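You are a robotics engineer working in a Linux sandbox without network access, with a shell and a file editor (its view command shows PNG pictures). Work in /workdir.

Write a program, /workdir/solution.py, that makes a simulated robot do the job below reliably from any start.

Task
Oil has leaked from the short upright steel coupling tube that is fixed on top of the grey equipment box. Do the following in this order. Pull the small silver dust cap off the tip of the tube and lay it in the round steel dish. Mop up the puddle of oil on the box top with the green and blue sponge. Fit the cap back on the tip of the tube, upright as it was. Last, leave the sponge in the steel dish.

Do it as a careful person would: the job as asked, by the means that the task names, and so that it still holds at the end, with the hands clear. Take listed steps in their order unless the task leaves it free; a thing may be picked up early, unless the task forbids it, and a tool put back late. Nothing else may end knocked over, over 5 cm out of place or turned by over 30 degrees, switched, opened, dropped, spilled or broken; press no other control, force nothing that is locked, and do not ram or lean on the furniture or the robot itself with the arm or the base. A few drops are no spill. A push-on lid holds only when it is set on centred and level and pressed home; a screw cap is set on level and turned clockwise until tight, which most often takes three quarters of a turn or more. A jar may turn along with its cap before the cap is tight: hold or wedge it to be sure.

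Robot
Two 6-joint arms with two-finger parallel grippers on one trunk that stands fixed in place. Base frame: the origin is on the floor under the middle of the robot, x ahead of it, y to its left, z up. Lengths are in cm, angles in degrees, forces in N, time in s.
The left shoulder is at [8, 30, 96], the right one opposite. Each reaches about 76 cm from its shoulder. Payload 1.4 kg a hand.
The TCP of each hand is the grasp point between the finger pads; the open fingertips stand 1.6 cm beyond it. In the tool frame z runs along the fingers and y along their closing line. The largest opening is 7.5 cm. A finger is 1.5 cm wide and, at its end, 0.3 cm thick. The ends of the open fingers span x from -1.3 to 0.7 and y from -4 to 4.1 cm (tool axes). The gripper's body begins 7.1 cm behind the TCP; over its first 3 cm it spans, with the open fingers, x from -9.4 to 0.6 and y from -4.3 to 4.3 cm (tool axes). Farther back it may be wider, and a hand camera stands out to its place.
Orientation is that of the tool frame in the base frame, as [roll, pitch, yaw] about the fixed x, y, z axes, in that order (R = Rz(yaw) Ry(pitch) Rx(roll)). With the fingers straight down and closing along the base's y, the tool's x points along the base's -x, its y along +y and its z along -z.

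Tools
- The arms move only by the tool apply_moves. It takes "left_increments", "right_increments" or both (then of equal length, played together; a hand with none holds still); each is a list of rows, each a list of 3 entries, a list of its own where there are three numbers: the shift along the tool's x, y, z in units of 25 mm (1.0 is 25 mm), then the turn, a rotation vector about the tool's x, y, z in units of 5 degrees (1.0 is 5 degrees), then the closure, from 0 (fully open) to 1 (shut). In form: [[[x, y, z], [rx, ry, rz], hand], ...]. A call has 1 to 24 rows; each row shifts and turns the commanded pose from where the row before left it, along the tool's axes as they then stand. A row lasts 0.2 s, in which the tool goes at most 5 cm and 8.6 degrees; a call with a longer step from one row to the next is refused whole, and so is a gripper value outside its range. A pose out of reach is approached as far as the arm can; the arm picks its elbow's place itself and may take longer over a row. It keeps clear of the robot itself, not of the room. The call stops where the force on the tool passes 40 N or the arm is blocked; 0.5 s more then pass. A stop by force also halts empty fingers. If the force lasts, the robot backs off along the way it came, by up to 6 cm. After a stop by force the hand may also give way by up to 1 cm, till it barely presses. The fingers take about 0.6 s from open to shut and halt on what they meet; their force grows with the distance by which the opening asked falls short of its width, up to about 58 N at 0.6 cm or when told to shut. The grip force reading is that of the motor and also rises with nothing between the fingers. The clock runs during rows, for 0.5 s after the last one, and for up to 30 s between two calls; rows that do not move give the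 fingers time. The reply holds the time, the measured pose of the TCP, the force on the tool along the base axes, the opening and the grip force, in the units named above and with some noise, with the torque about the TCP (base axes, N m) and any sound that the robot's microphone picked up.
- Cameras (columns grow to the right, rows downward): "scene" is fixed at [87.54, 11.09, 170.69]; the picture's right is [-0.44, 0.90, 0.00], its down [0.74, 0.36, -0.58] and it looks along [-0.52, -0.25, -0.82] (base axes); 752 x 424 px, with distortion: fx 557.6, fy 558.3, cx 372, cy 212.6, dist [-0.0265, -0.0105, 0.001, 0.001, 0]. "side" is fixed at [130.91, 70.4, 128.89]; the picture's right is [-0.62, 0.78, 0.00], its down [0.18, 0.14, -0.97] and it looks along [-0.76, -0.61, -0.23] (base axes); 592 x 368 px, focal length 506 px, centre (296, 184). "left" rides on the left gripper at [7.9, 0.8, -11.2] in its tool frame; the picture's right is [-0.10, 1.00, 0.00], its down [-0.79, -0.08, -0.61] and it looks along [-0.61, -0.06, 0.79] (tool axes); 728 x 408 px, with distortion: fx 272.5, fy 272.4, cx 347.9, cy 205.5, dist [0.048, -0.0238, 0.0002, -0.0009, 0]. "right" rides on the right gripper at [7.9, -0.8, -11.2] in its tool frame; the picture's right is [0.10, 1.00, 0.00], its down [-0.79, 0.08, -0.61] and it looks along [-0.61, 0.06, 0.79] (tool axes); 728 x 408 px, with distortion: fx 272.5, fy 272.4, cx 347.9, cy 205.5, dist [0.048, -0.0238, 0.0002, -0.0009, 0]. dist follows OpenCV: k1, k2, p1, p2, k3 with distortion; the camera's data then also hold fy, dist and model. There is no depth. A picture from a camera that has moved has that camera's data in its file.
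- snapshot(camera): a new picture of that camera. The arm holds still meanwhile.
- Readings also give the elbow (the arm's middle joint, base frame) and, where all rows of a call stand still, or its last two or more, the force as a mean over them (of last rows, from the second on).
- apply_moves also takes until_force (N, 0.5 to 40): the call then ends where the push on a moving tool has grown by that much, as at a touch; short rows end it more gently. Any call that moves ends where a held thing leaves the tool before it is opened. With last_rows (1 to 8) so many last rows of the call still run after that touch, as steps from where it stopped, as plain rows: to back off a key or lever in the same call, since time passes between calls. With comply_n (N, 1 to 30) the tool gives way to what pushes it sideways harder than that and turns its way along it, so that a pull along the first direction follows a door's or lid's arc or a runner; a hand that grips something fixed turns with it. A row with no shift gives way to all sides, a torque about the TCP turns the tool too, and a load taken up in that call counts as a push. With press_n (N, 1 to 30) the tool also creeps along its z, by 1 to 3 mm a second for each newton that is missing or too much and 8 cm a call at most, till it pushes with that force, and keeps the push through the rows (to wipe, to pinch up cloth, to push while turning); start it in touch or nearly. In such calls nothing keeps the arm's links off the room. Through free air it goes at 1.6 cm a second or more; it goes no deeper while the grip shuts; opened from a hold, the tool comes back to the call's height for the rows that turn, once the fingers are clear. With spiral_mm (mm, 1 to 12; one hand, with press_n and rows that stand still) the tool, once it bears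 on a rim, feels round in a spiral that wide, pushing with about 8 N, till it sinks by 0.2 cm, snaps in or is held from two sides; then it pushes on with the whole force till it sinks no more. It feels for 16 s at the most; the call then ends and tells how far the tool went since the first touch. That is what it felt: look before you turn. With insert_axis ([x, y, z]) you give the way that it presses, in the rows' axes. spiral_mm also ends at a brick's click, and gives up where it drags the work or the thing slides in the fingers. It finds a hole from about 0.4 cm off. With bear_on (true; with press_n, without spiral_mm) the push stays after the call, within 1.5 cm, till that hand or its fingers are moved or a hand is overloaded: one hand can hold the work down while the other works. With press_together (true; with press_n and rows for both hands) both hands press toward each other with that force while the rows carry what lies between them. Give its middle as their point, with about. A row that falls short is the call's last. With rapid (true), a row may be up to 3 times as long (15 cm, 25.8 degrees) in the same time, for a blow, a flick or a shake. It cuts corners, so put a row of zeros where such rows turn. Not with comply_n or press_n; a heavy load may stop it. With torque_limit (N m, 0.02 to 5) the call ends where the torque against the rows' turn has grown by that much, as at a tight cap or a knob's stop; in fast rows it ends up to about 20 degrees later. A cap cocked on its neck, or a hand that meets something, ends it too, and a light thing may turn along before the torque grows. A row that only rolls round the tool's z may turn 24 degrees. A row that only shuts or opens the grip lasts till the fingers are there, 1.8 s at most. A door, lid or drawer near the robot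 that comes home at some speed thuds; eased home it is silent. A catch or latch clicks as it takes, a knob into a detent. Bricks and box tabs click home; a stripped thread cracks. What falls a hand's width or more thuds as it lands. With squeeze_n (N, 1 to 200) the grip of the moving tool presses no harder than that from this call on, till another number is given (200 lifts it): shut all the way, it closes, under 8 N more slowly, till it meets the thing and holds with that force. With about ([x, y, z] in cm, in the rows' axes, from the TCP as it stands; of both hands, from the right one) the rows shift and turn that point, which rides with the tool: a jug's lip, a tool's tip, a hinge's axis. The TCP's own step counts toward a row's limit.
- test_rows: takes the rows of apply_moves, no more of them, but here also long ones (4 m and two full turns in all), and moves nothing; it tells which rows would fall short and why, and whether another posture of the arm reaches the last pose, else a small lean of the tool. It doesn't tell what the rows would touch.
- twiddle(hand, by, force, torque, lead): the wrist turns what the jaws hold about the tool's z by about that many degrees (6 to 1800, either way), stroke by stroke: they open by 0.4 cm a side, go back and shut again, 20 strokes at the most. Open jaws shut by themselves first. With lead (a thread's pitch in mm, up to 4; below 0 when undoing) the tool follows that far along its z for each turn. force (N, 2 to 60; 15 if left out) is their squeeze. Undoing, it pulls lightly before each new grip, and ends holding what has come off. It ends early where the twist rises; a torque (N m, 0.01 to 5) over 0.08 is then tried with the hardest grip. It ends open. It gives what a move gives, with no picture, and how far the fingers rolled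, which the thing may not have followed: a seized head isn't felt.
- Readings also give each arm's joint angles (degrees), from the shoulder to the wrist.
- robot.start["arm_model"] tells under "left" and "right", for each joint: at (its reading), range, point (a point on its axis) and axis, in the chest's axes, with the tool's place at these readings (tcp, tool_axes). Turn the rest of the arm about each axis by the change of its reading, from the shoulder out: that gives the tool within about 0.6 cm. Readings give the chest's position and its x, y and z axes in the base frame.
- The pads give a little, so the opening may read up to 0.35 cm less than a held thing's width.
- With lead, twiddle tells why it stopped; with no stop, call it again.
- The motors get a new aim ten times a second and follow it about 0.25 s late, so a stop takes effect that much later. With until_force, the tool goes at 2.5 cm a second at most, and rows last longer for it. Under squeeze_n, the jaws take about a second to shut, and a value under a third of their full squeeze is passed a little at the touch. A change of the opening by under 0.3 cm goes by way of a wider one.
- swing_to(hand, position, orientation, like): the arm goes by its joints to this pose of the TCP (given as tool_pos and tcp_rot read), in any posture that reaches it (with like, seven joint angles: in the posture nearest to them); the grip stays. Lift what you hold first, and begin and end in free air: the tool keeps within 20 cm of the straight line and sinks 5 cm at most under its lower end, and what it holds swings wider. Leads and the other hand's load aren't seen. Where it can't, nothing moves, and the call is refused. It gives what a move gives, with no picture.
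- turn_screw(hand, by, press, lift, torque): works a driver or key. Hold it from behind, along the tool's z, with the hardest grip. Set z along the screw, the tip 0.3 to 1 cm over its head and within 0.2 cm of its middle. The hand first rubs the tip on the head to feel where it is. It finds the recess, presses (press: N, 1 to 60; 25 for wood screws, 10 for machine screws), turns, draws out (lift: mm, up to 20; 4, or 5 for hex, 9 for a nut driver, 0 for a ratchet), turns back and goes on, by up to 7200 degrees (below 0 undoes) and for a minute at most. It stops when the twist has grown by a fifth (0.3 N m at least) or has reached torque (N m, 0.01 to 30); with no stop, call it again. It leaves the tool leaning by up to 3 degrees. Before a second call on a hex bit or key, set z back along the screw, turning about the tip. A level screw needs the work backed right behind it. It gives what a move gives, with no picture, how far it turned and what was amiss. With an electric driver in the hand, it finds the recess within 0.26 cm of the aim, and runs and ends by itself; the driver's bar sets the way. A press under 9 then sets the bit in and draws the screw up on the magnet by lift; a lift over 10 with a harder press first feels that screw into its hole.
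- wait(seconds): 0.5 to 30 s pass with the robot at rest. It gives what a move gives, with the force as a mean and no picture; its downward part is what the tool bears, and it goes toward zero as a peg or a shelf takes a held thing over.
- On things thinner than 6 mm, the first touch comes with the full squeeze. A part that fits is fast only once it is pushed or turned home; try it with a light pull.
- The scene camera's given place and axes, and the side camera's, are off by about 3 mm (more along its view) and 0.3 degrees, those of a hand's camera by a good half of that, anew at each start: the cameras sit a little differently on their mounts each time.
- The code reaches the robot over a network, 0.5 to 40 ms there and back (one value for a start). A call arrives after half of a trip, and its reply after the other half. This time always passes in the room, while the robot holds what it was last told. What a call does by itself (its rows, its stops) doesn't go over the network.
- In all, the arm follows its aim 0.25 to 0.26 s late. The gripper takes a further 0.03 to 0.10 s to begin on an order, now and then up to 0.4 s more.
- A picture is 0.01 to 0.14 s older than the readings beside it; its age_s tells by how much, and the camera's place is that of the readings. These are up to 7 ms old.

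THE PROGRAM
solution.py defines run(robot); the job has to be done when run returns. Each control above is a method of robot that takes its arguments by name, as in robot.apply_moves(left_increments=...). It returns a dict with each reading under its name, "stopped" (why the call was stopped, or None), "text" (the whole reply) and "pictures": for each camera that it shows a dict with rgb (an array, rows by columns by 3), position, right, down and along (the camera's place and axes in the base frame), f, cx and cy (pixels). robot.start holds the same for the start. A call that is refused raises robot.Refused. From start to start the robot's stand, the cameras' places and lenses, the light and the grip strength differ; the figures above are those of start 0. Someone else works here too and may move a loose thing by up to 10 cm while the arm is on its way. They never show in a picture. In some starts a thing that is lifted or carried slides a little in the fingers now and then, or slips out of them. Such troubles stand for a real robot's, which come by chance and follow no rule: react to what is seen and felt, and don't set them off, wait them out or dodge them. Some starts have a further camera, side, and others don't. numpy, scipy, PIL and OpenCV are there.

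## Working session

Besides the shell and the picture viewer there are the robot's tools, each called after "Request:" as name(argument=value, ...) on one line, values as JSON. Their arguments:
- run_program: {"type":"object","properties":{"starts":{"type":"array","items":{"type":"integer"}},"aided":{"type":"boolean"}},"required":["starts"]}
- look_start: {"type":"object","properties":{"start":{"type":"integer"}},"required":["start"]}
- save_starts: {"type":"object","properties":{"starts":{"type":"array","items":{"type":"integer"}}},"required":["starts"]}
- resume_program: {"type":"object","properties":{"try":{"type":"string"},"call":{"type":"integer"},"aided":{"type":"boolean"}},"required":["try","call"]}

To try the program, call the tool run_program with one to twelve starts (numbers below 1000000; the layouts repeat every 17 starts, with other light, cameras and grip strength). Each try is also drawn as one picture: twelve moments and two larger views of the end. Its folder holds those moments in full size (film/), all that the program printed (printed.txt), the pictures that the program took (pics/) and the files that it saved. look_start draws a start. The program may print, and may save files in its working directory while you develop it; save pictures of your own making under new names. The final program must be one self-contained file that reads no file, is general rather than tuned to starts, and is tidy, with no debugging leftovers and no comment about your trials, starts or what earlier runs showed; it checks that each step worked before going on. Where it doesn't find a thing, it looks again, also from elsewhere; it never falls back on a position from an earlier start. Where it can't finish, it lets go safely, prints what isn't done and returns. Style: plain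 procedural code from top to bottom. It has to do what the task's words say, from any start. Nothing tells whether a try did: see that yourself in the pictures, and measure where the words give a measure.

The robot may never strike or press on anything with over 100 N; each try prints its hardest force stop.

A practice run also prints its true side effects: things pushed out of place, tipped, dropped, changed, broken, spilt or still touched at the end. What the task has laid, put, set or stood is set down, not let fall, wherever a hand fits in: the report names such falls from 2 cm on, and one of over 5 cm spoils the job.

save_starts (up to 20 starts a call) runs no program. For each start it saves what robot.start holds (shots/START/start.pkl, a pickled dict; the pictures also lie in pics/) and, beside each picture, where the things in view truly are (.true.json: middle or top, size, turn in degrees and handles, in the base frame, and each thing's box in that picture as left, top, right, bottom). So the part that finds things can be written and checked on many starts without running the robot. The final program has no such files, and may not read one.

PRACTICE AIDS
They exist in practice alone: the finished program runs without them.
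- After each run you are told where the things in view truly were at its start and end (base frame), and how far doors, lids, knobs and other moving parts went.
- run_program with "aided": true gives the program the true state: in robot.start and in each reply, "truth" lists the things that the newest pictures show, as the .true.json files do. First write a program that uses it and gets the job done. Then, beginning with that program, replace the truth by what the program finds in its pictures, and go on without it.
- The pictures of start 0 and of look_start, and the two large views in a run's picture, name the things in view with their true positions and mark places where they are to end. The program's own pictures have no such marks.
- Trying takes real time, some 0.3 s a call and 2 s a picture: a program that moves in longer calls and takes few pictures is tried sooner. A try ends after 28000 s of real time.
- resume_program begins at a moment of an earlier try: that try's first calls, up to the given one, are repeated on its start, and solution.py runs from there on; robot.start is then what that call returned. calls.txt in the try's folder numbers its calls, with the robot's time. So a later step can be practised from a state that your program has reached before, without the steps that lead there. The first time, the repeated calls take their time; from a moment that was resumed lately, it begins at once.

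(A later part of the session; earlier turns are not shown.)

```bash
cd /workdir; cat > tmp/lib0.py <<'E'
import numpy as np, pickle
from scipy.spatial.transform import Rotation as Rot
LOG=[]
S={}
np.set_printoptions(precision=2,suppress=True,linewidth=200)
def pose(r,h='right'):
    return np.array(r[h+'_tool_pos']),Rot.from_euler('xyz',r[h+'_tcp_rot'],degrees=True).as_matrix()
def rows_to(p0,R0,p1,R1,g,step=3.5,ang=7):
    rv=Rot.from_matrix(R0.T@R1).as_rotvec()
    n=int(max(1,np.ceil(np.linalg.norm(p1-p0)/step),np.ceil(np.degrees(np.linalg.norm(rv))/ang)))
    rows=[];R=R0
    for i in range(n):
        rows.append([list(R.T@(p1-p0)/n/2.5),list(np.degrees(rv)/n/5),g])
        R=R@Rot.from_rotvec(rv/n).as_matrix()
    return rows
def down(yaw=0,tilt=0):
    return Rot.from_euler('z',yaw,degrees=True).as_matrix()@Rot.from_euler('y',-tilt,degrees=True).as_matrix()@np.diag([-1.,1,-1])
def azim(p): return np.degrees(np.arctan2(p[1]+30,p[0]-6))
def init(robot):
    S['robot']=robot; S['p'],S['R']=pose(robot.start); S['g']=0; S['r']=robot.start
def extra(r):
    return [l for l in r['text'].split('\n') if not l.startswith(('t:','left','right_','chest','right joints'))]
def show(r,tag=''):
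    print(tag,'cmd',S['p'],'t',r['t'],r['right_tool_pos'],r['right_tcp_rot'],'F',r['right_contact_force'],'gap',r['right_finger_gap'],r['right_finger_force'],r['stopped'],extra(r))
def go(p1,R1=None,g=None,step=3.5,**kw):
    p1=np.array(p1,float); R1=S['R'] if R1 is None else R1
    if g is not None: S['g']=g
    r=S['robot'].apply_moves(right_increments=rows_to(S['p'],S['R'],p1,R1,S['g'],step),**kw)
    S['p'],S['R'],S['r']=p1,R1,r
    show(r)
    if r['stopped'] or 'out of reach' in r['text']: S['p'],S['R']=pose(r)
    return r
def grip(g,n=1,**kw):
    S['g']=g
    r=S['robot'].apply_moves(right_increments=[[[0,0,0],[0,0,0],g]]*n,**kw); S['r']=r; show(r,'grip'); return r
def settle(p,n=3):
    for i in range(n):
        e=np.array(p)-pose(S['r'])[0]
        if np.linalg.norm(e)<.1: break
        go(S['p']+e)
def shot(cam='right',tag=''):
    s=S['robot'].snapshot(camera=cam)
    LOG.append(dict(tag=tag,cam=cam,pic=s['pictures'][cam],truth=s.get('truth'),r={k:v for k,v in S['r'].items() if k!='pictures'}))
    print('  shot',len(LOG)-1,tag,[(o['name'],o['centre'],o.get('tilt'),o.get('box')) for o in s.get('truth') or [] if o['name'] in('coupling dust cap','sponge','steel parts dish')])
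    return s
def true(r,name): return [o for o in r['truth'] if o['name']==name][0]
def save(): pickle.dump(LOG,open('log.pkl','wb'))
E
cat tmp/lib0.py - > solution.py <<'E'
def run(robot):
    init(robot)
    cap=np.array(true(robot.start,'coupling dust cap')['centre']); dish=np.array(true(robot.start,'steel parts dish')['centre'])
    go(S['p']+[0,0,8])
    go([42,-15,102],down(15,20)); shot(tag='over')
    go([50,-22,99],down(8,15)); shot(tag='over2')
    R=down(azim(cap),30)
    go(cap+[-4,0,8],R); shot(tag='pre')
    go(cap+[0,0,5],R); shot(tag='pre2')
    go(cap+[0,0,2.5],R); shot(tag='pre3')
    go(cap+[0,0,.8],R); settle(cap+[0,0,.8]); shot(tag='at'); shot('scene'); shot('side')
    grip(1,squeeze_n=25); shot(tag='gripped')
    for i in range(5):
        go(S['p']+[0,0,.6]); shot(tag='pull')
    shot('side')
    go(S['p']+[0,0,2]); shot(tag='up')
    R=down(azim(dish),30)
    go([dish[0],dish[1],96],R); shot(tag='over dish')
    go([dish[0],dish[1],91],R); shot(tag='in dish')
    go([dish[0],dish[1],86],R,until_force=5,step=.3); shot(tag='touch')
    grip(.5); shot(tag='released')
    go(S['p']+[0,0,4]); shot(tag='above'); 
    go(S['p']+[-3,-3,5],g=0); shot(tag='above2'); shot('scene')
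    save()
E
cat > tmp/mont.py <<'E'
import pickle,cv2,numpy as np,sys
L=pickle.load(open(sys.argv[1]+'/log.pkl','rb'))
ids=[int(a) for a in sys.argv[2].split(',')] if ',' in sys.argv[2] else range(*map(int,sys.argv[2].split(':')))
crop=list(map(int,sys.argv[3].split(','))) if len(sys.argv)>3 else None
ims=[]
for i in ids:
    im=L[i]['pic']['rgb']
    if crop: im=cv2.resize(im[crop[1]:crop[3],crop[0]:crop[2]],None,fx=crop[4],fy=crop[4],interpolation=cv2.INTER_CUBIC)
    else: im=cv2.resize(im,(728,408))
    im=im.copy(); cv2.putText(im,f"{i} {L[i]['tag']}",(5,20),0,.6,(255,0,0),2); ims.append(im)
nc=max(1,1600//ims[0].shape[1])
while len(ims)%nc: ims.append(ims[0]*0)
cv2.imwrite('/workdir/tmp/m.png',np.vstack([np.hstack(ims[k:k+nc]) for k in range(0,len(ims),nc)])[:,:,::-1])
E
```

```text
(no output)
```

Request:
run_program(starts=[0], aided=true)

```text
start 0: the program ran to its end; ended at 25 s after 46 calls; force stops 0; side effects: none; picture: runs/003_start0/film.png
truly, at the start (base frame, cm): coupling dust cap middle [60.0, -26.5, 90.9], turned 0.0 degrees; parts dish top [48.4, 5.0, 88.0], turned 0.0 degrees; sponge middle [47.4, -10.0, 88.2]; round locating nest middle [43.0, 31.0, 90.7], turned 0.0 degrees; pendant power switch middle [36.1, 10.0, 79.5], turned to 90.0 degrees (shut 0.0, open 90.0); pendant stop button middle [36.1, -8.0, 80.3], slid to 0.0 (shut 0.0, open 0.5); antenna middle [60.3, -31.7, 70.0], turned to 0.0 degrees (shut 0.0, open 180.0); sealed kit pack middle [59.3, 30.5, 87.9], turned 0.0 degrees; sealed kit pack middle [59.5, 30.5, 90.6], turned 1.0 degrees; steel parts dish middle [48.4, 5.0, 88.7], turned 0.0 degrees; cordless control pendant middle [35.8, 1.0, 67.5], turned -90.0 degrees; blue reset button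 middle [73.8, -30.6, 68.7], slid to -0.0 (shut 0.0, open 0.3)
truly, at the end (base frame, cm): coupling dust cap middle [48.3, 4.4, 88.8], turned 37.0 degrees; parts dish top [48.4, 5.0, 88.0], turned 0.0 degrees; sponge middle [47.4, -10.0, 88.2]; steel parts dish middle [48.4, 5.0, 88.7], turned 0.0 degrees; round locating nest middle [43.0, 31.0, 90.7], turned 0.0 degrees; pendant power switch middle [36.1, 10.0, 79.5], turned to 90.0 degrees (shut 0.0, open 90.0); pendant stop button middle [36.1, -8.0, 80.3], slid to 0.0 (shut 0.0, open 0.5); sealed kit pack middle [59.3, 30.5, 87.9], turned 0.0 degrees; sealed kit pack middle [59.5, 30.5, 90.6], turned 1.0 degrees; cordless control pendant middle [35.8, 1.0, 67.5], turned -90.0 degrees; oblong locating nest middle [76.9, 31.5, 90.7], turned 1.0 degrees
truly, parts that move: pendant power switch turns from 0 (shut) to 90 (open) degrees: 90 at the start, 90 to 90 on the way, 90 at the end; pendant stop button slides from 0 (shut) to 5 (open) mm: 0 at the start, 0 to 0 on the way, 0 at the end; antenna turns from 0 (shut) to 180 (open) degrees: 0 at the start, 0 to 0 on the way, 0 at the end; blue reset button slides from 0 (shut) to 3 (open) mm: -0 at the start, -0 to -0 on the way, -0 at the end; emergency stop button slides from 0 (shut) to 6 (open) mm: 0 at the start, 0 to 0 on the way, 0 at the end; equipment box isolator turns from 0 (shut) to 90 (open) degrees: 90 at the start, 90 to 90 on the way, 90 at the end
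, ('steel parts dish', [48.4, 5.0, 88.7], 0, None)]
 cmd [ 60.15 -26.47  96.49] t 17.4 [60.42, -26.43, 96.19] [-179.6, 30.0, -176.1] F [8.0, 0.4, 0.5] gap 2.2 20.5 None ['heard: pop']
  shot 15 up [('coupling dust cap', [60.2, -26.5, 94.3], 2, None), ('sponge', [47.4, -10.0, 88.2], None, None), ('steel parts dish', [48.4, 5.0, 88.7], 0, None)]
 cmd [48.4  5.  96. ] t 19.9 [48.38, 4.86, 96.3] [180.0, 30.2, -140.9] F [-10.0, -9.4, -5.9] gap 2.2 21.2 None []
  shot 16 over dish [('coupling dust cap', [48.2, 4.3, 94.3], 2, None), ('sponge', [47.4, -10.0, 88.2], None, None), ('steel parts dish', [48.4, 5.0, 88.7], 0, None)]
 cmd [48.4  5.  91. ] t 21.4 [48.48, 5.08, 90.87] [179.9, 29.8, -140.8] F [3.8, 4.1, 2.7] gap 2.15 22.4 None []
  shot 17 in dish [('coupling dust cap', [48.3, 4.4, 88.9], 4, None), ('sponge', [47.4, -10.0, 88.2], None, None), ('steel parts dish', [48.4, 5.0, 88.7], 0, None)]
 cmd [48.4  5.  86. ] t 22.4 [48.47, 5.09, 90.85] [179.9, 29.9, -140.8] F [-0.6, -1.2, -0.4] gap 2.15 22.4 stopped in row 2 (right hand): the force on the tool changed by as much as was asked; the commanded pose now lies on the row's line, as far along as the tool got ["stopped in row 2 (right hand): the force on the tool changed by as much as was asked; the commanded pose now lies on the row's line, as far along as the tool got"]
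  shot 18 touch [('coupling dust cap', [48.3, 4.4, 88.9], 4, None), ('sponge', [47.4, -10.0, 88.2], None, None), ('steel parts dish', [48.4, 5.0, 88.7], 0, None)]
grip cmd [48.47  5.09 90.85] t 23.3 [48.45, 5.04, 90.71] [179.9, 29.7, -140.8] F [4.0, 2.3, 0.8] gap 3.74 0.1 None []
  shot 19 released [('coupling dust cap', [48.3, 4.4, 88.8], 0, None), ('sponge', [47.4, -10.0, 88.2], None, None), ('steel parts dish', [48.4, 5.0, 88.7], 0, None)]
 cmd [48.47  5.09 94.85] t 24.2 [48.47, 5.18, 95.79] [179.9, 31.2, -140.7] F [0.6, 0.4, 0.3] gap 3.74 0.0 None []
  shot 20 above [('coupling dust cap', [48.3, 4.4, 88.8], 0, None), ('sponge', [47.4, -10.0, 88.2], None, None), ('steel parts dish', [48.4, 5.0, 88.7], 0, None)]
 cmd [45.47  2.09 99.85] t 25.2 [45.61, 2.25, 99.66] [-179.8, 30.5, -140.7] F [8.4, 6.7, 4.4] gap 7.45 0.0 None []
  shot 21 above2 [('coupling dust cap', [48.3, 4.4, 88.8], 0, None), ('sponge', [47.4, -10.0, 88.2], None, None), ('steel parts dish', [48.4, 5.0, 88.7], 0, None)]
  shot 22  [('coupling dust cap', [48.3, 4.4, 88.8], 0, None), ('sponge', [47.4, -10.0, 88.2], None, None), ('steel parts dish', [48.4, 5.0, 88.7], 0, None)]
```

```bash
cd /workdir; cut -c1-190 runs/003_start0/printed.txt | head -42; python3 tmp/mont.py runs/003_start0 0:6; cp tmp/m.png tmp/m1.png; python3 tmp/mont.py runs/003_start0 8,13,15,16,20,21
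```

```text
 cmd [ 39.88 -30.05  96.58] t 1.1 [39.71, -30.12, 95.98] [179.7, -0.4, -180.0] F [-0.7, -0.3, -2.6] gap 7.52 0.1 None []
 cmd [ 42. -15. 102.] t 2.7 [41.78, -15.06, 101.44] [-179.8, 18.7, -164.6] F [-4.8, -2.6, -5.4] gap 7.52 0.1 None []
  shot 0 over [('coupling dust cap', [60.0, -26.5, 90.9], 0, None), ('sponge', [47.4, -10.0, 88.2], None, None), ('steel parts dish', [48.4, 5.0, 88.7], 0, None)]
 cmd [ 50. -22.  99.] t 4.0 [50.02, -21.97, 99.3] [-179.9, 15.5, -172.1] F [-12.0, -1.6, -6.4] gap 7.52 0.0 None []
  shot 1 over2 [('coupling dust cap', [60.0, -26.5, 90.9], 0, None), ('sponge', [47.4, -10.0, 88.2], None, None), ('steel parts dish', [48.4, 5.0, 88.7], 0, None)]
 cmd [ 56.  -26.5  98.9] t 5.2 [55.98, -26.33, 98.42] [180.0, 29.3, -176.4] F [12.2, 1.1, 3.4] gap 7.52 0.1 None []
  shot 2 pre [('coupling dust cap', [60.0, -26.5, 90.9], 0, None), ('sponge', [47.4, -10.0, 88.2], None, None), ('steel parts dish', [48.4, 5.0, 88.7], 0, None)]
 cmd [ 60.  -26.5  95.9] t 6.2 [60.0, -26.39, 96.3] [-179.9, 30.7, -176.4] F [-11.7, 0.2, -4.1] gap 7.52 0.1 None []
  shot 3 pre2 [('coupling dust cap', [60.0, -26.5, 90.9], 0, None), ('sponge', [47.4, -10.0, 88.2], None, None), ('steel parts dish', [48.4, 5.0, 88.7], 0, None)]
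 cmd [ 60.  -26.5  93.4] t 6.9 [59.95, -26.39, 93.05] [-179.9, 29.4, -176.4] F [7.3, 0.2, 1.6] gap 7.52 0.0 None []
  shot 4 pre3 [('coupling dust cap', [60.0, -26.5, 90.9], 0, None), ('sponge', [47.4, -10.0, 88.2], None, None), ('steel parts dish', [48.4, 5.0, 88.7], 0, None)]
 cmd [ 60.  -26.5  91.7] t 7.6 [59.91, -26.39, 91.14] [-179.9, 29.1, -176.4] F [7.7, 1.3, 1.2] gap 7.52 0.0 None []
 cmd [ 60.09 -26.61  92.26] t 8.3 [59.91, -26.56, 91.3] [-179.8, 29.1, -176.4] F [-1.1, -1.0, -1.8] gap 7.52 0.0 None []
 cmd [ 60.18 -26.55  92.66] t 9.0 [60.12, -26.55, 92.1] [-179.8, 29.6, -176.4] F [-3.1, -0.5, -3.0] gap 7.52 0.0 None []
 cmd [ 60.06 -26.5   92.26] t 9.8 [60.06, -26.52, 91.88] [-179.8, 29.6, -176.4] F [12.4, 1.7, 1.4] gap 7.52 0.0 None []
  shot 5 at [('coupling dust cap', [60.0, -26.5, 90.9], 0, None), ('sponge', [47.4, -10.0, 88.2], None, None), ('steel parts dish', [48.4, 5.0, 88.7], 0, None)]
  shot 6  [('coupling dust cap', [60.0, -26.5, 90.9], 0, None), ('sponge', [47.4, -10.0, 88.2], None, None), ('steel parts dish', [48.4, 5.0, 88.7], 0, None)]
  shot 7  [('coupling dust cap', [60.0, -26.5, 90.9], 0, None), ('sponge', [47.4, -10.0, 88.2], None, None), ('steel parts dish', [48.4, 5.0, 88.7], 0, None)]
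grip cmd [ 60.06 -26.5   92.26] t 12.7 [60.02, -26.54, 91.79] [-179.8, 29.4, -176.4] F [1.5, 0.1, -0.2] gap 3.11 22.0 None []
  shot 8 gripped [('coupling dust cap', [60.0, -26.5, 90.9], 0, None), ('sponge', [47.4, -10.0, 88.2], None, None), ('steel parts dish', [48.4, 5.0, 88.7], 0, None)]
 cmd [ 60.06 -26.5   92.86] t 13.4 [60.0, -26.55, 91.82] [-179.8, 29.3, -176.4] F [-8.2, -0.5, -4.8] gap 3.1 21.7 None []
  shot 9 pull [('coupling dust cap', [60.0, -26.5, 90.9], 0, None), ('sponge', [47.4, -10.0, 88.2], None, None), ('steel parts dish', [48.4, 5.0, 88.7], 0, None)]
 cmd [ 60.06 -26.5   93.46] t 14.5 [60.15, -26.47, 92.69] [-179.9, 29.8, -176.3] F [-1.0, -0.1, -3.1] gap 2.2 21.1 stopped in row 1 (right hand): the held thing left the tool; the commanded 
  shot 10 pull [('coupling dust cap', [60.0, -26.5, 90.9], 0, None), ('sponge', [47.4, -10.0, 88.2], None, None), ('steel parts dish', [48.4, 5.0, 88.7], 0, None)]
 cmd [ 60.15 -26.47  93.29] t 15.2 [60.13, -26.47, 92.71] [-179.9, 29.5, -176.3] F [-6.8, 0.0, -5.2] gap 2.2 22.1 None []
  shot 11 pull [('coupling dust cap', [60.0, -26.5, 90.9], 0, None), ('sponge', [47.4, -10.0, 88.2], None, None), ('steel parts dish', [48.4, 5.0, 88.7], 0, None)]
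 cmd [ 60.15 -26.47  93.89] t 15.9 [60.15, -26.47, 92.71] [-179.8, 29.0, -176.2] F [-14.5, 0.3, -8.1] gap 2.2 21.0 None []
  shot 12 pull [('coupling dust cap', [60.0, -26.5, 90.9], 0, None), ('sponge', [47.4, -10.0, 88.2], None, None), ('steel parts dish', [48.4, 5.0, 88.7], 0, None)]
 cmd [ 60.15 -26.47  94.49] t 16.7 [60.17, -26.51, 92.75] [-179.8, 28.5, -176.1] F [-7.2, 0.5, -9.3] gap 2.2 20.9 None []
  shot 13 pull [('coupling dust cap', [60.0, -26.5, 90.9], 0, None), ('sponge', [47.4, -10.0, 88.2], None, None), ('steel parts dish', [48.4, 5.0, 88.7], 0, None)]
  shot 14  [('coupling dust cap', [60.0, -26.5, 90.9], 0, None), ('sponge', [47.4, -10.0, 88.2], None, None), ('steel parts dish', [48.4, 5.0, 88.7], 0, None)]
 cmd [ 60.15 -26.47  96.49] t 17.4 [60.42, -26.43, 96.19] [-179.6, 30.0, -176.1] F [8.0, 0.4, 0.5] gap 2.2 20.5 None ['heard: pop']
  shot 15 up [('coupling dust cap', [60.2, -26.5, 94.3], 2, None), ('sponge', [47.4, -10.0, 88.2], None, None), ('steel parts dish', [48.4, 5.0, 88.7], 0, None)]
 cmd [48.4  5.  96. ] t 19.9 [48.38, 4.86, 96.3] [180.0, 30.2, -140.9] F [-10.0, -9.4, -5.9] gap 2.2 21.2 None []
  shot 16 over dish [('coupling dust cap', [48.2, 4.3, 94.3], 2, None), ('sponge', [47.4, -10.0, 88.2], None, None), ('steel parts dish', [48.4, 5.0, 88.7], 0, None)]
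 cmd [48.4  5.  91. ] t 21.4 [48.48, 5.08, 90.87] [179.9, 29.8, -140.8] F [3.8, 4.1, 2.7] gap 2.15 22.4 None []
  shot 17 in dish [('coupling dust cap', [48.3, 4.4, 88.9], 4, None), ('sponge', [47.4, -10.0, 88.2], None, None), ('steel parts dish', [48.4, 5.0, 88.7], 0, None)]
 cmd [48.4  5.  86. ] t 22.4 [48.47, 5.09, 90.85] [179.9, 29.9, -140.8] F [-0.6, -1.2, -0.4] gap 2.15 22.4 stopped in row 2 (right hand): the force on the tool changed by as much as was aske
  shot 18 touch [('coupling dust cap', [48.3, 4.4, 88.9], 4, None), ('sponge', [47.4, -10.0, 88.2], None, None), ('steel parts dish', [48.4, 5.0, 88.7], 0, None)]
grip cmd [48.47  5.09 90.85] t 23.3 [48.45, 5.04, 90.71] [179.9, 29.7, -140.8] F [4.0, 2.3, 0.8] gap 3.74 0.1 None []
  shot 19 released [('coupling dust cap', [48.3, 4.4, 88.8], 0, None), ('sponge', [47.4, -10.0, 88.2], None, None), ('steel parts dish', [48.4, 5.0, 88.7], 0, None)]
 cmd [48.47  5.09 94.85] t 24.2 [48.47, 5.18, 95.79] [179.9, 31.2, -140.7] F [0.6, 0.4, 0.3] gap 3.74 0.0 None []
```

View /workdir/tmp/m1.png

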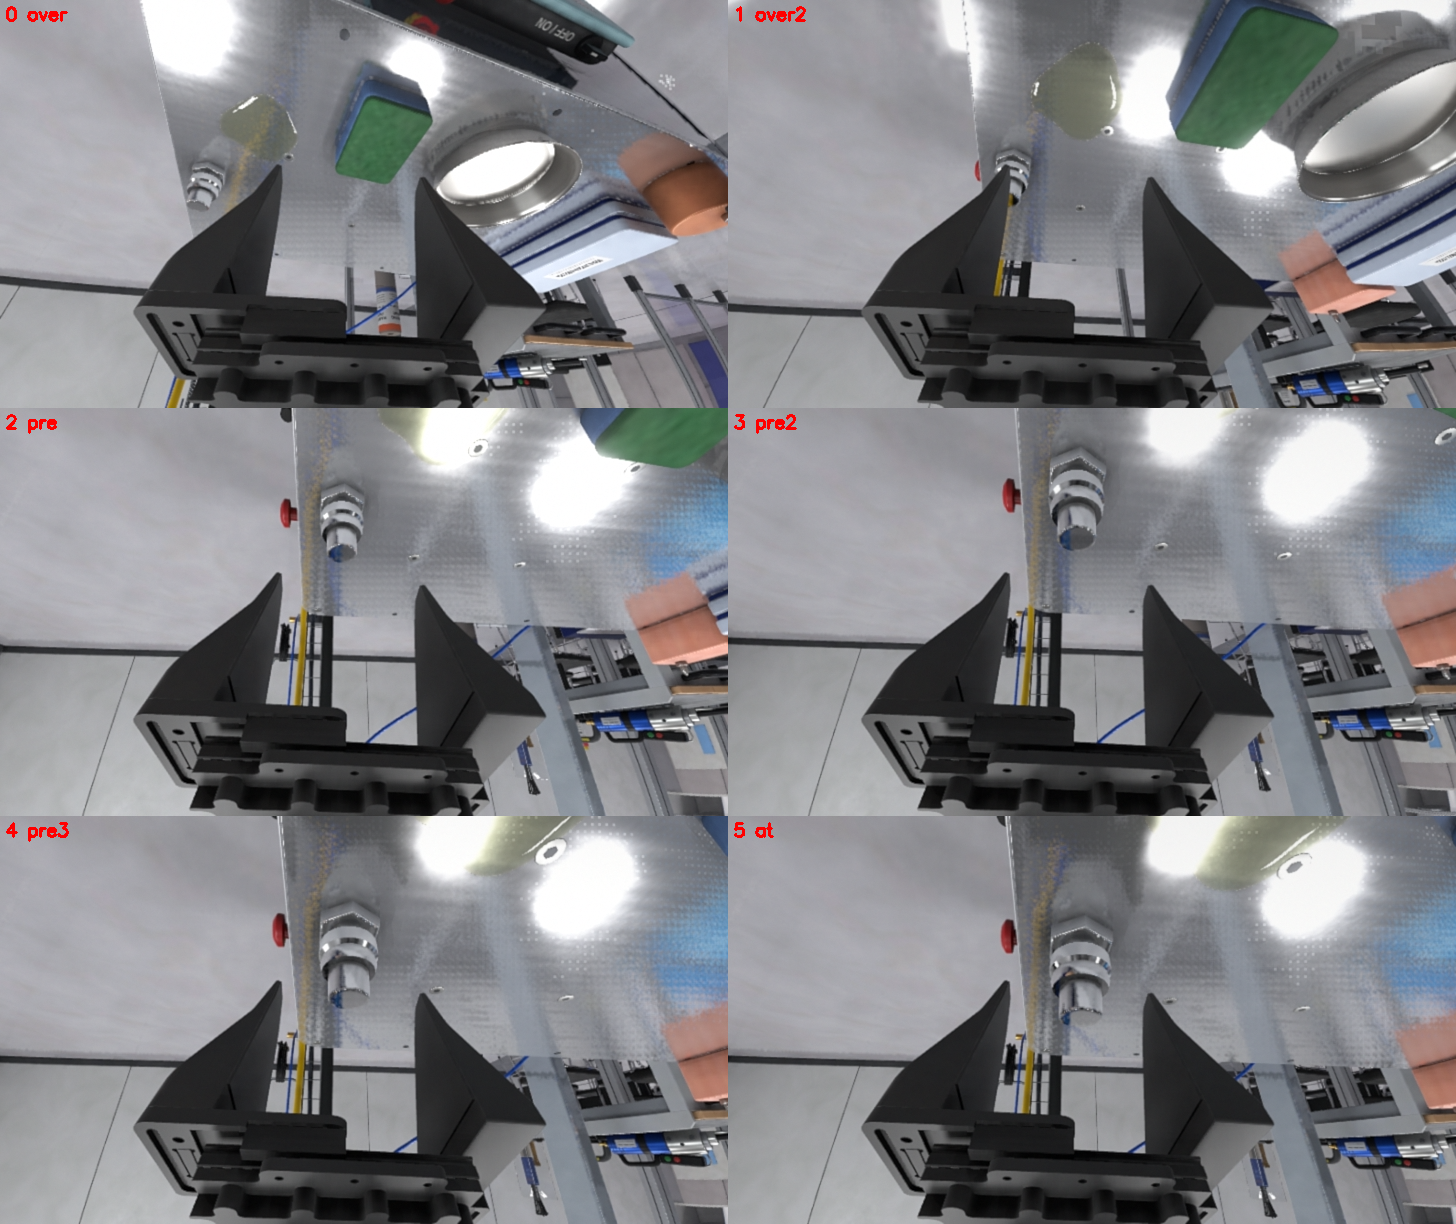

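View /workdir/tmp/m.png

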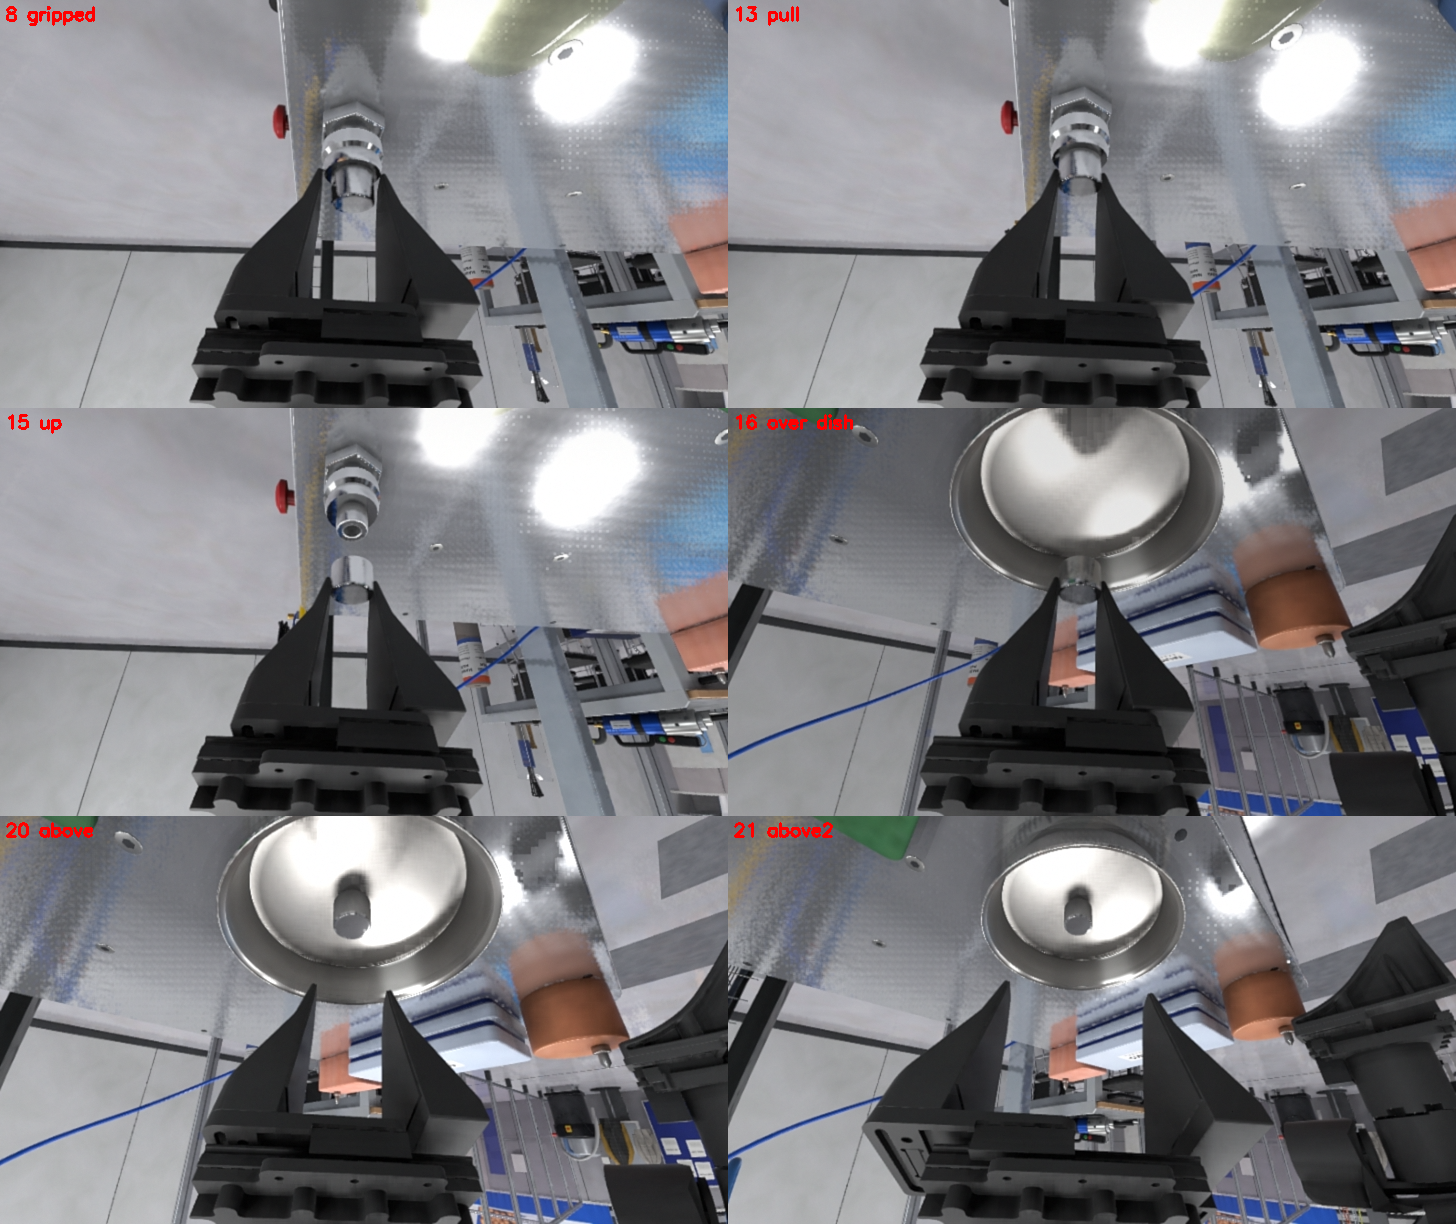

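```bash
cd /workdir; python3 tmp/mont.py runs/003_start0 4,5,13,15,16,17,20,21 300,60,400,220,4
```

```text
(no output)
```

View /workdir/tmp/m.png

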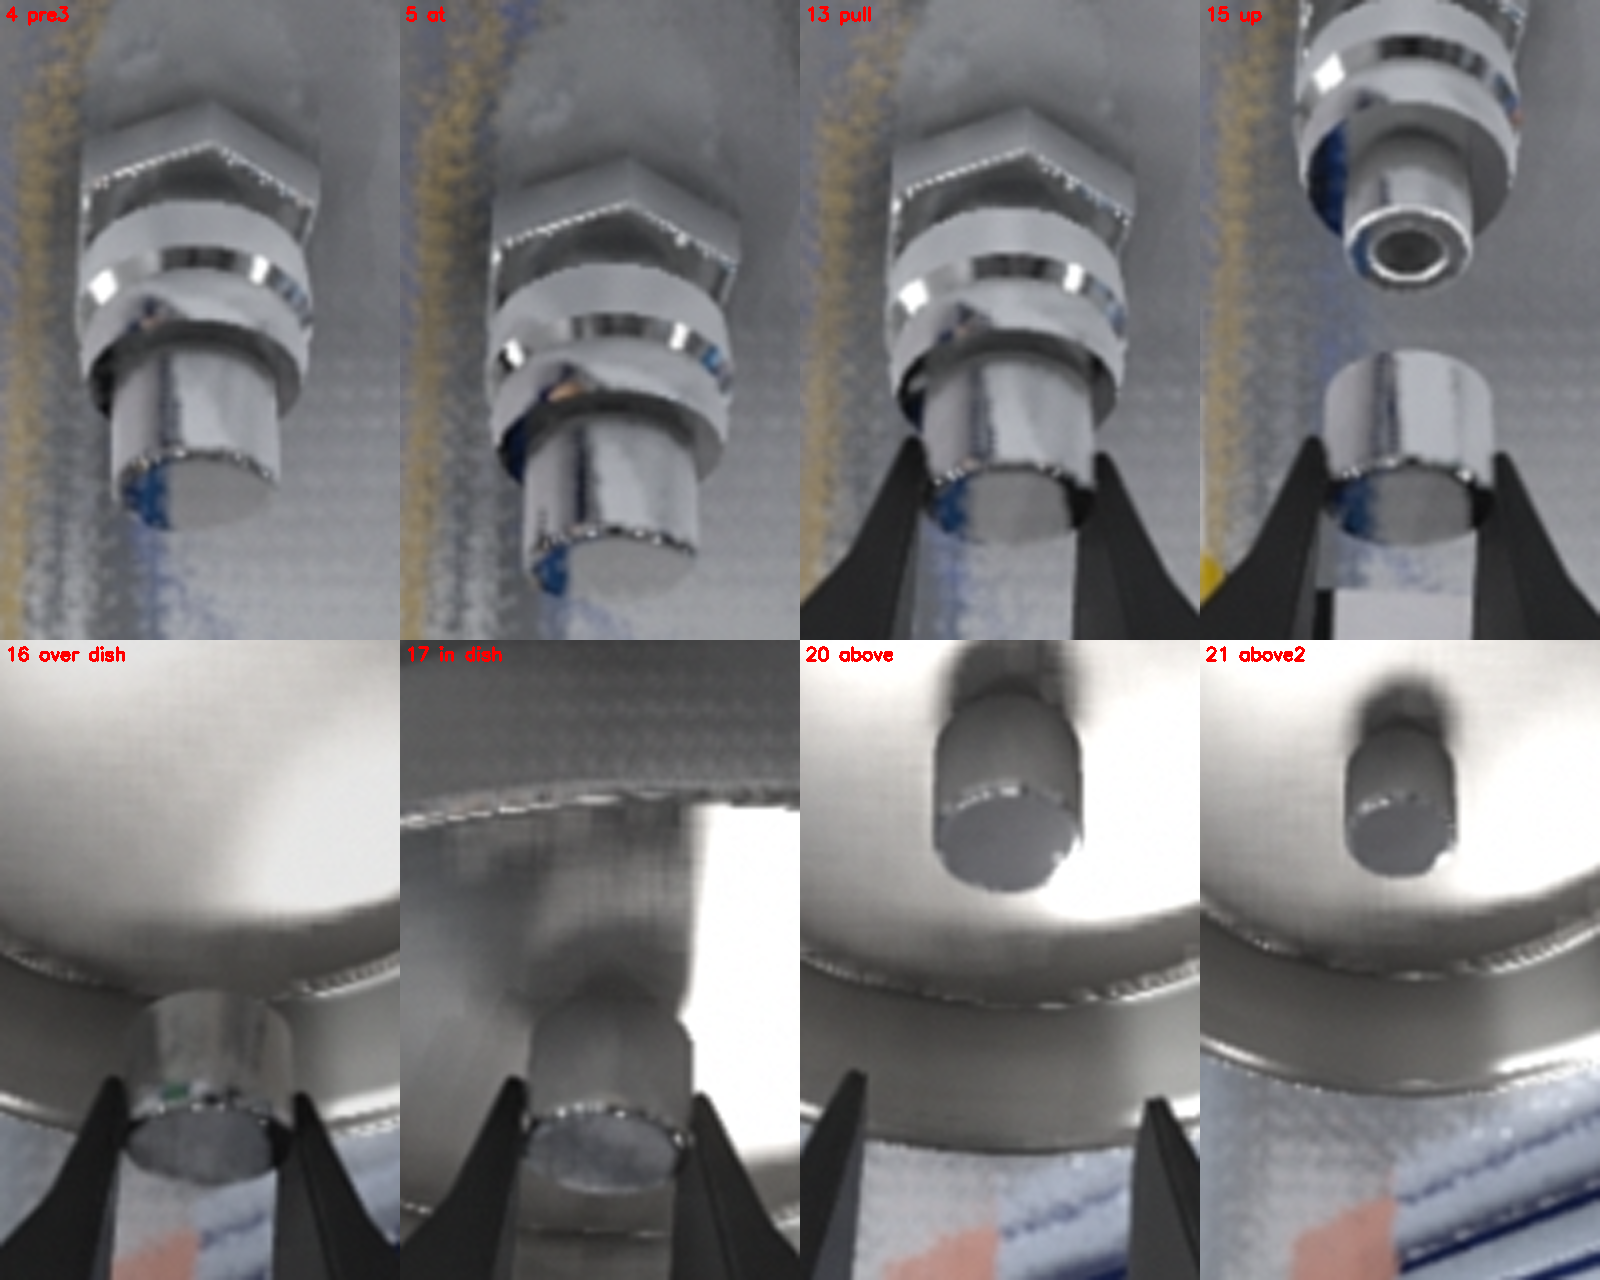

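```bash
cd /workdir; python3 -c "import torch" 2>&1 | tail -1; pip list 2>/dev/null | head -30; cat > tmp/fing.py <<'E'
import pickle,cv2,numpy as np
from scipy.spatial.transform import Rotation as Rot
L=pickle.load(open('runs/003_start0/log.pkl','rb'))
def proj(pic,P):
    R=np.array([pic['right'],pic['down'],pic['along']]); c=(np.asarray(P,float)-pic['position'])@R.T
    K=np.array([[pic['f'],0,pic['cx']],[0,pic.get('fy',pic['f']),pic['cy']],[0,0,1]])
    return cv2.projectPoints(c.reshape(-1,3),np.zeros(3),np.zeros(3),K,np.array(pic.get('dist',np.zeros(5))))[0].reshape(-1,2)
outs=[]
for i in (4,):
    e=L[i];pic=e['pic'];r=e['r']
    p=np.array(r['right_tool_pos']);R=Rot.from_euler('xyz',r['right_tcp_rot'],degrees=True).as_matrix()
    print((pic['position']-p)@R)
    for s in (-1,1):
        xs=np.arange(-6,3,.015);zs=np.arange(-7.5,3,.015)
        X,Z=np.meshgrid(xs,zs)
        P=np.stack([X,np.full_like(X,s*r['right_finger_gap']/2),Z],-1)@R.T+p
        uv=proj(pic,P).reshape(X.shape+(2,)).astype('f4')
        im=cv2.remap(pic['rgb'],uv[...,0],uv[...,1],cv2.INTER_CUBIC)
        im=(255*np.clip(im/110.,0,1)).astype('u1')
        for x in range(-6,3): cv2.line(im,(int((x+6)/.015),0),(int((x+6)/.015),999),(255,0,0) if x==0 else (0,160,0),1)
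        for z in range(-7,3): cv2.line(im,(0,int((z+7.5)/.015)),(999,int((z+7.5)/.015)),(255,0,0) if z==0 else (0,160,0),1)
        outs.append(im)
cv2.imwrite('tmp/m.png',np.hstack(outs)[:,:,::-1])
E
python3 tmp/fing.py; python3 tmp/mont.py runs/003_start0 6,7,14, 2>/dev/null; python3 tmp/fing.py
```

```text
ModuleNotFoundError: No module named 'torch'
[  7.85933244  -0.74612812 -11.18790358]
[  7.85933244  -0.74612812 -11.18790358]
```

View /workdir/tmp/m.png

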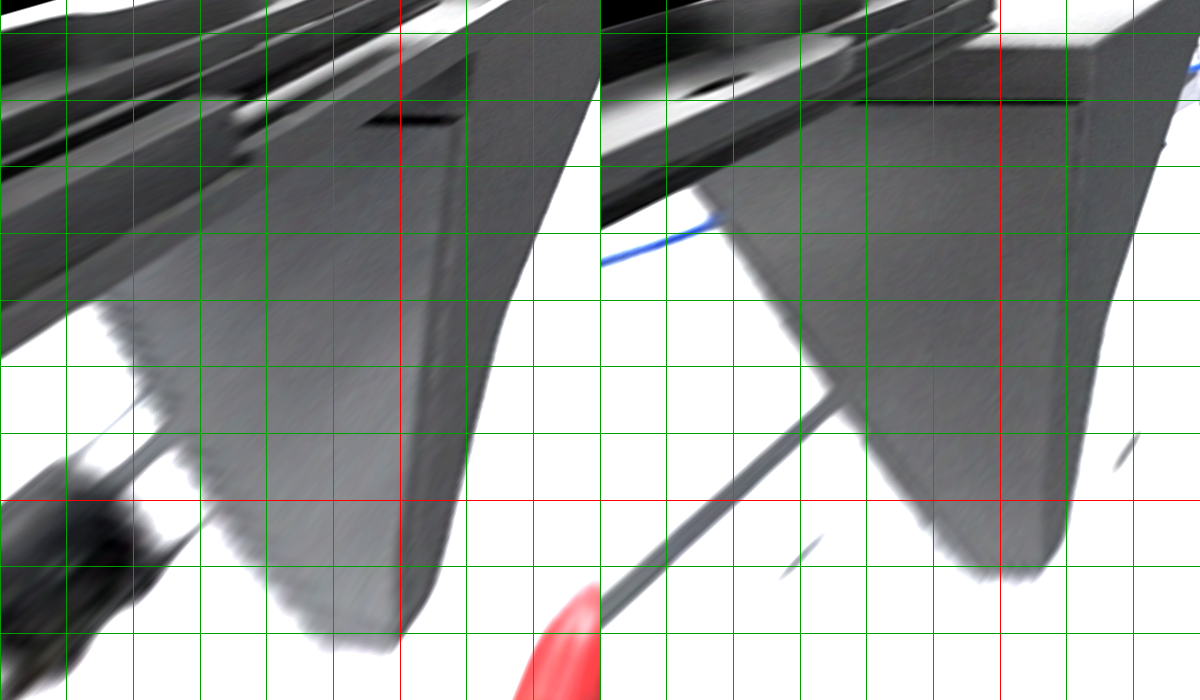

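```bash
cd /workdir; python3 - <<'E'
s=open('tmp/lib0.py').read()
s=s.replace("r['stopped'],extra(r))","(r['stopped'] or '')[:60],[e[:200] for e in extra(r) if not e.startswith('stopped')],[(o['centre'],o.get('tilt')) for o in r.get('truth') or [] if o['name']==S.get('watch','coupling dust cap')])")
s=s.replace("print('  shot',len(LOG)-1,tag,[(o['name'],o['centre'],o.get('tilt'),o.get('box')) for o in s.get('truth') or [] if o['name'] in('coupling dust cap','sponge','steel parts dish')])","print('  shot',len(LOG)-1,tag)")
open('tmp/lib0.py','w').write(s)
E
cat tmp/lib0.py - > solution.py <<'E'
def run(robot):
    init(robot)
    cap=np.array(true(robot.start,'coupling dust cap')['centre']); dish=np.array(true(robot.start,'steel parts dish')['centre'])
    go(S['p']+[0,0,8])
    R=down(azim(cap),30); fw=np.array([np.cos(np.radians(azim(cap))),np.sin(np.radians(azim(cap))),0]); sd=np.array([-fw[1],fw[0],0]); up=np.array([0,0,1.])
    go(cap+[-4,0,8],R,g=.4)
    t=cap-.3*fw+[0,0,1.45]
    go(t+[0,0,4]); go(t+[0,0,.4]); settle(t); shot(tag='at')
    grip(1,squeeze_n=40); shot(tag='gripped')
    go(S['p']+[0,0,3.5],step=.5); shot(tag='up')
    C=lambda: np.array(true(S['r'],'coupling dust cap')['centre'])
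    for off,mode in [(0*fw,'plain'),(.2*fw,'plain'),(-.2*fw,'plain'),(.3*sd,'plain'),(.35*fw,'spiral'),(-.35*fw,'spiral'),(.35*sd,'spiral')]:
        print('-----',off,mode)
        for k in range(3):
            e=cap+off+[0,0,2.0]-C()
            if np.linalg.norm(e)<.11: break
            go(S['p']+e)
        shot(tag='before')
        if mode=='plain':
            for k in range(4): go(S['p']-.9*up,step=.3)
        else:
            go(S['p']-.4*up,step=.3)
            r=robot.apply_moves(right_increments=[[[0,0,0],[0,0,0],1]]*3,press_n=15,spiral_mm=5,insert_axis=list(S['R'].T@-up)); S['r']=r; show(r,'spiral'); S['p'],S['R']=pose(r)
        shot(tag='after')
        go(S['p']+[0,0,2],step=.5)
        go([S['p'][0],S['p'][1],t[2]+3.5],step=.5)
    save()
E
```

```text
(no output)
```

Request:
run_program(starts=[0], aided=true)

```text
start 0: the program ran to its end; ended at 119 s after 80 calls; force stops 0; side effects: coupling cap is still touched; picture: runs/004_start0/film.png
truly, at the start (base frame, cm): coupling dust cap middle [60.0, -26.5, 90.9], turned 0.0 degrees; parts dish top [48.4, 5.0, 88.0], turned 0.0 degrees; sponge middle [47.4, -10.0, 88.2]; round locating nest middle [43.0, 31.0, 90.7], turned 0.0 degrees; pendant power switch middle [36.1, 10.0, 79.5], turned to 90.0 degrees (shut 0.0, open 90.0); pendant stop button middle [36.1, -8.0, 80.3], slid to 0.0 (shut 0.0, open 0.5); antenna middle [60.3, -31.7, 70.0], turned to 0.0 degrees (shut 0.0, open 180.0); sealed kit pack middle [59.3, 30.5, 87.9], turned 0.0 degrees; sealed kit pack middle [59.5, 30.5, 90.6], turned 1.0 degrees; steel parts dish middle [48.4, 5.0, 88.7], turned 0.0 degrees; cordless control pendant middle [35.8, 1.0, 67.5], turned -90.0 degrees; blue reset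 button middle [73.8, -30.6, 68.7], slid to -0.0 (shut 0.0, open 0.3)
truly, at the end (base frame, cm): coupling dust cap middle [58.1, -25.7, 91.1], turned 2.0 degrees; parts dish top [48.4, 5.0, 88.0], turned 0.0 degrees; sponge middle [47.4, -10.0, 88.2]; round locating nest middle [43.0, 31.0, 90.7], turned 0.0 degrees; pendant power switch middle [36.1, 10.0, 79.5], turned to 90.0 degrees (shut 0.0, open 90.0); antenna middle [60.3, -31.7, 70.0], turned to 0.0 degrees (shut 0.0, open 180.0); emergency stop button middle [73.8, -32.7, 74.9], slid to 0.0 (shut 0.0, open 0.6); sealed kit pack middle [59.3, 30.5, 87.9], turned 0.0 degrees; sealed kit pack middle [59.5, 30.5, 90.6], turned 1.0 degrees; steel parts dish middle [48.4, 5.0, 88.7], turned 0.0 degrees; pendant stop button middle [36.1, -8.0, 80.3], slid to 0.0 (shut 0.0, open 0.5); equipment box isolator middle [83.3, -18.5, 69.0], turned to 90.0 degrees (shut 0.0, open 90.0); cordless control pendant middle [35.8, 1.0, 67.5], turned -90.0 degrees
truly, parts that move: pendant power switch turns from 0 (shut) to 90 (open) degrees: 90 at the start, 90 to 90 on the way, 90 at the end; pendant stop button slides from 0 (shut) to 5 (open) mm: 0 at the start, 0 to 0 on the way, 0 at the end; antenna turns from 0 (shut) to 180 (open) degrees: 0 at the start, 0 to 0 on the way, 0 at the end; blue reset button slides from 0 (shut) to 3 (open) mm: -0 at the start, -0 to -0 on the way, -0 at the end; equipment box isolator turns from 0 (shut) to 90 (open) degrees: 90 at the start, 90 to 90 on the way, 90 at the end; emergency stop button slides from 0 (shut) to 6 (open) mm: 0 at the start, 0 to 0 on the way, 0 at the end
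3  [] [([58.3, -26.9, 92.0], 6)]
 cmd [ 61.5  -25.79  98.25] t 75.0 [57.95, -26.6, 93.41] [-179.7, 33.3, -176.1] F [-10.1, -0.7, 2.2] gap 2.14 32.3  [] [([58.3, -26.8, 92.1], 3)]
  shot 13 before
 cmd [ 61.5  -25.79  97.85] t 75.9 [57.98, -26.59, 93.42] [-179.7, 33.4, -176.1] F [-0.9, -2.4, 6.3] gap 2.14 32.5  [] [([58.4, -26.8, 92.1], 3)]
spiral cmd [ 61.5  -25.79  97.85] t 92.8 [57.64, -26.5, 93.1] [-179.6, 43.6, -176.4] F [5.1, -1.3, 8.0] gap 2.14 32.2  ['the right tool went since the first touch: [-0.11, 0.0, -0.28]'] [([58.5, -26.8, 91.9], 13)]
  shot 14 after
 cmd [ 57.64 -26.5   95.1 ] t 94.2 [53.23, -26.61, 90.16] [-179.5, 30.7, -176.1] F [-3.3, -0.1, -0.6] gap 2.14 32.0  [] [([53.6, -26.8, 88.7], 2)]
 cmd [ 57.64 -26.5   95.85] t 95.1 [53.17, -26.58, 90.5] [-179.5, 30.1, -176.1] F [-5.2, -1.0, -1.4] gap 2.14 32.3  [] [([53.5, -26.8, 89.1], 2)]
----- [-0.02  0.35  0.  ] spiral
 cmd [ 64.12 -25.85  99.65] t 96.2 [57.39, -26.13, 91.94] [-179.6, 23.0, -176.0] F [-16.9, -1.1, -2.3] gap 2.14 32.5  [] [([57.4, -26.3, 90.5], 9)]
 cmd [ 66.69 -25.7  102.05] t 97.1 [58.65, -26.05, 93.5] [-179.6, 19.9, -176.0] F [-12.8, -1.2, 0.7] gap 2.14 32.3  ["right hand out of reach, approached as far as the arm can: row 2 (row 2: the arm can't take that pose from this posture; short by 0.5 cm and 0.0 degrees)"] [([57.5, -26.3, 90.6], 14)]
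 cmd [ 61.13 -25.9   95.8 ] t 97.8 [58.16, -25.98, 92.42] [-179.8, 17.6, -176.0] F [-11.1, -0.5, -0.5] gap 2.14 32.3  ["right hand out of reach, approached as far as the arm can: row 1 (row 1: the arm can't take that pose from this posture; short by 3.4 cm and 0.0 degrees)"] [([57.6, -26.2, 90.8], 14)]
  shot 15 before
 cmd [ 58.16 -25.98  92.02] t 98.7 [58.63, -25.75, 92.75] [179.9, 19.0, -176.1] F [-6.6, -0.6, 2.0] gap 2.14 32.4  [] [([58.0, -25.9, 91.1], 13)]
spiral cmd [ 58.16 -25.98  92.02] t 116.2 [58.25, -26.04, 92.21] [175.6, 22.3, -176.5] F [-0.1, 1.5, 12.5] gap 2.14 32.0  ["right hand out of reach, approached as far as the arm can: row 3 (row 3: the arm can't take that pose from this posture; short by 0.0 cm and 0.0 degrees)", 'the right tool went since the first touch: [0.01, 0.07, -0.1]'] [([58.1, -25.7, 91.0], 10)]
  shot 16 after
 cmd [ 58.25 -26.04  94.21] t 117.6 [58.21, -26.04, 92.31] [175.9, 21.8, -176.4] F [-16.6, 2.5, -1.0] gap 2.14 32.2  [] [([58.1, -25.7, 91.0], 10)]
 cmd [ 58.25 -26.04  95.85] t 118.9 [58.23, -26.05, 92.45] [176.2, 20.8, -176.3] F [-14.2, 0.3, -2.9] gap 2.14 32.5  [] [([58.1, -25.7, 91.1], 10)]
```

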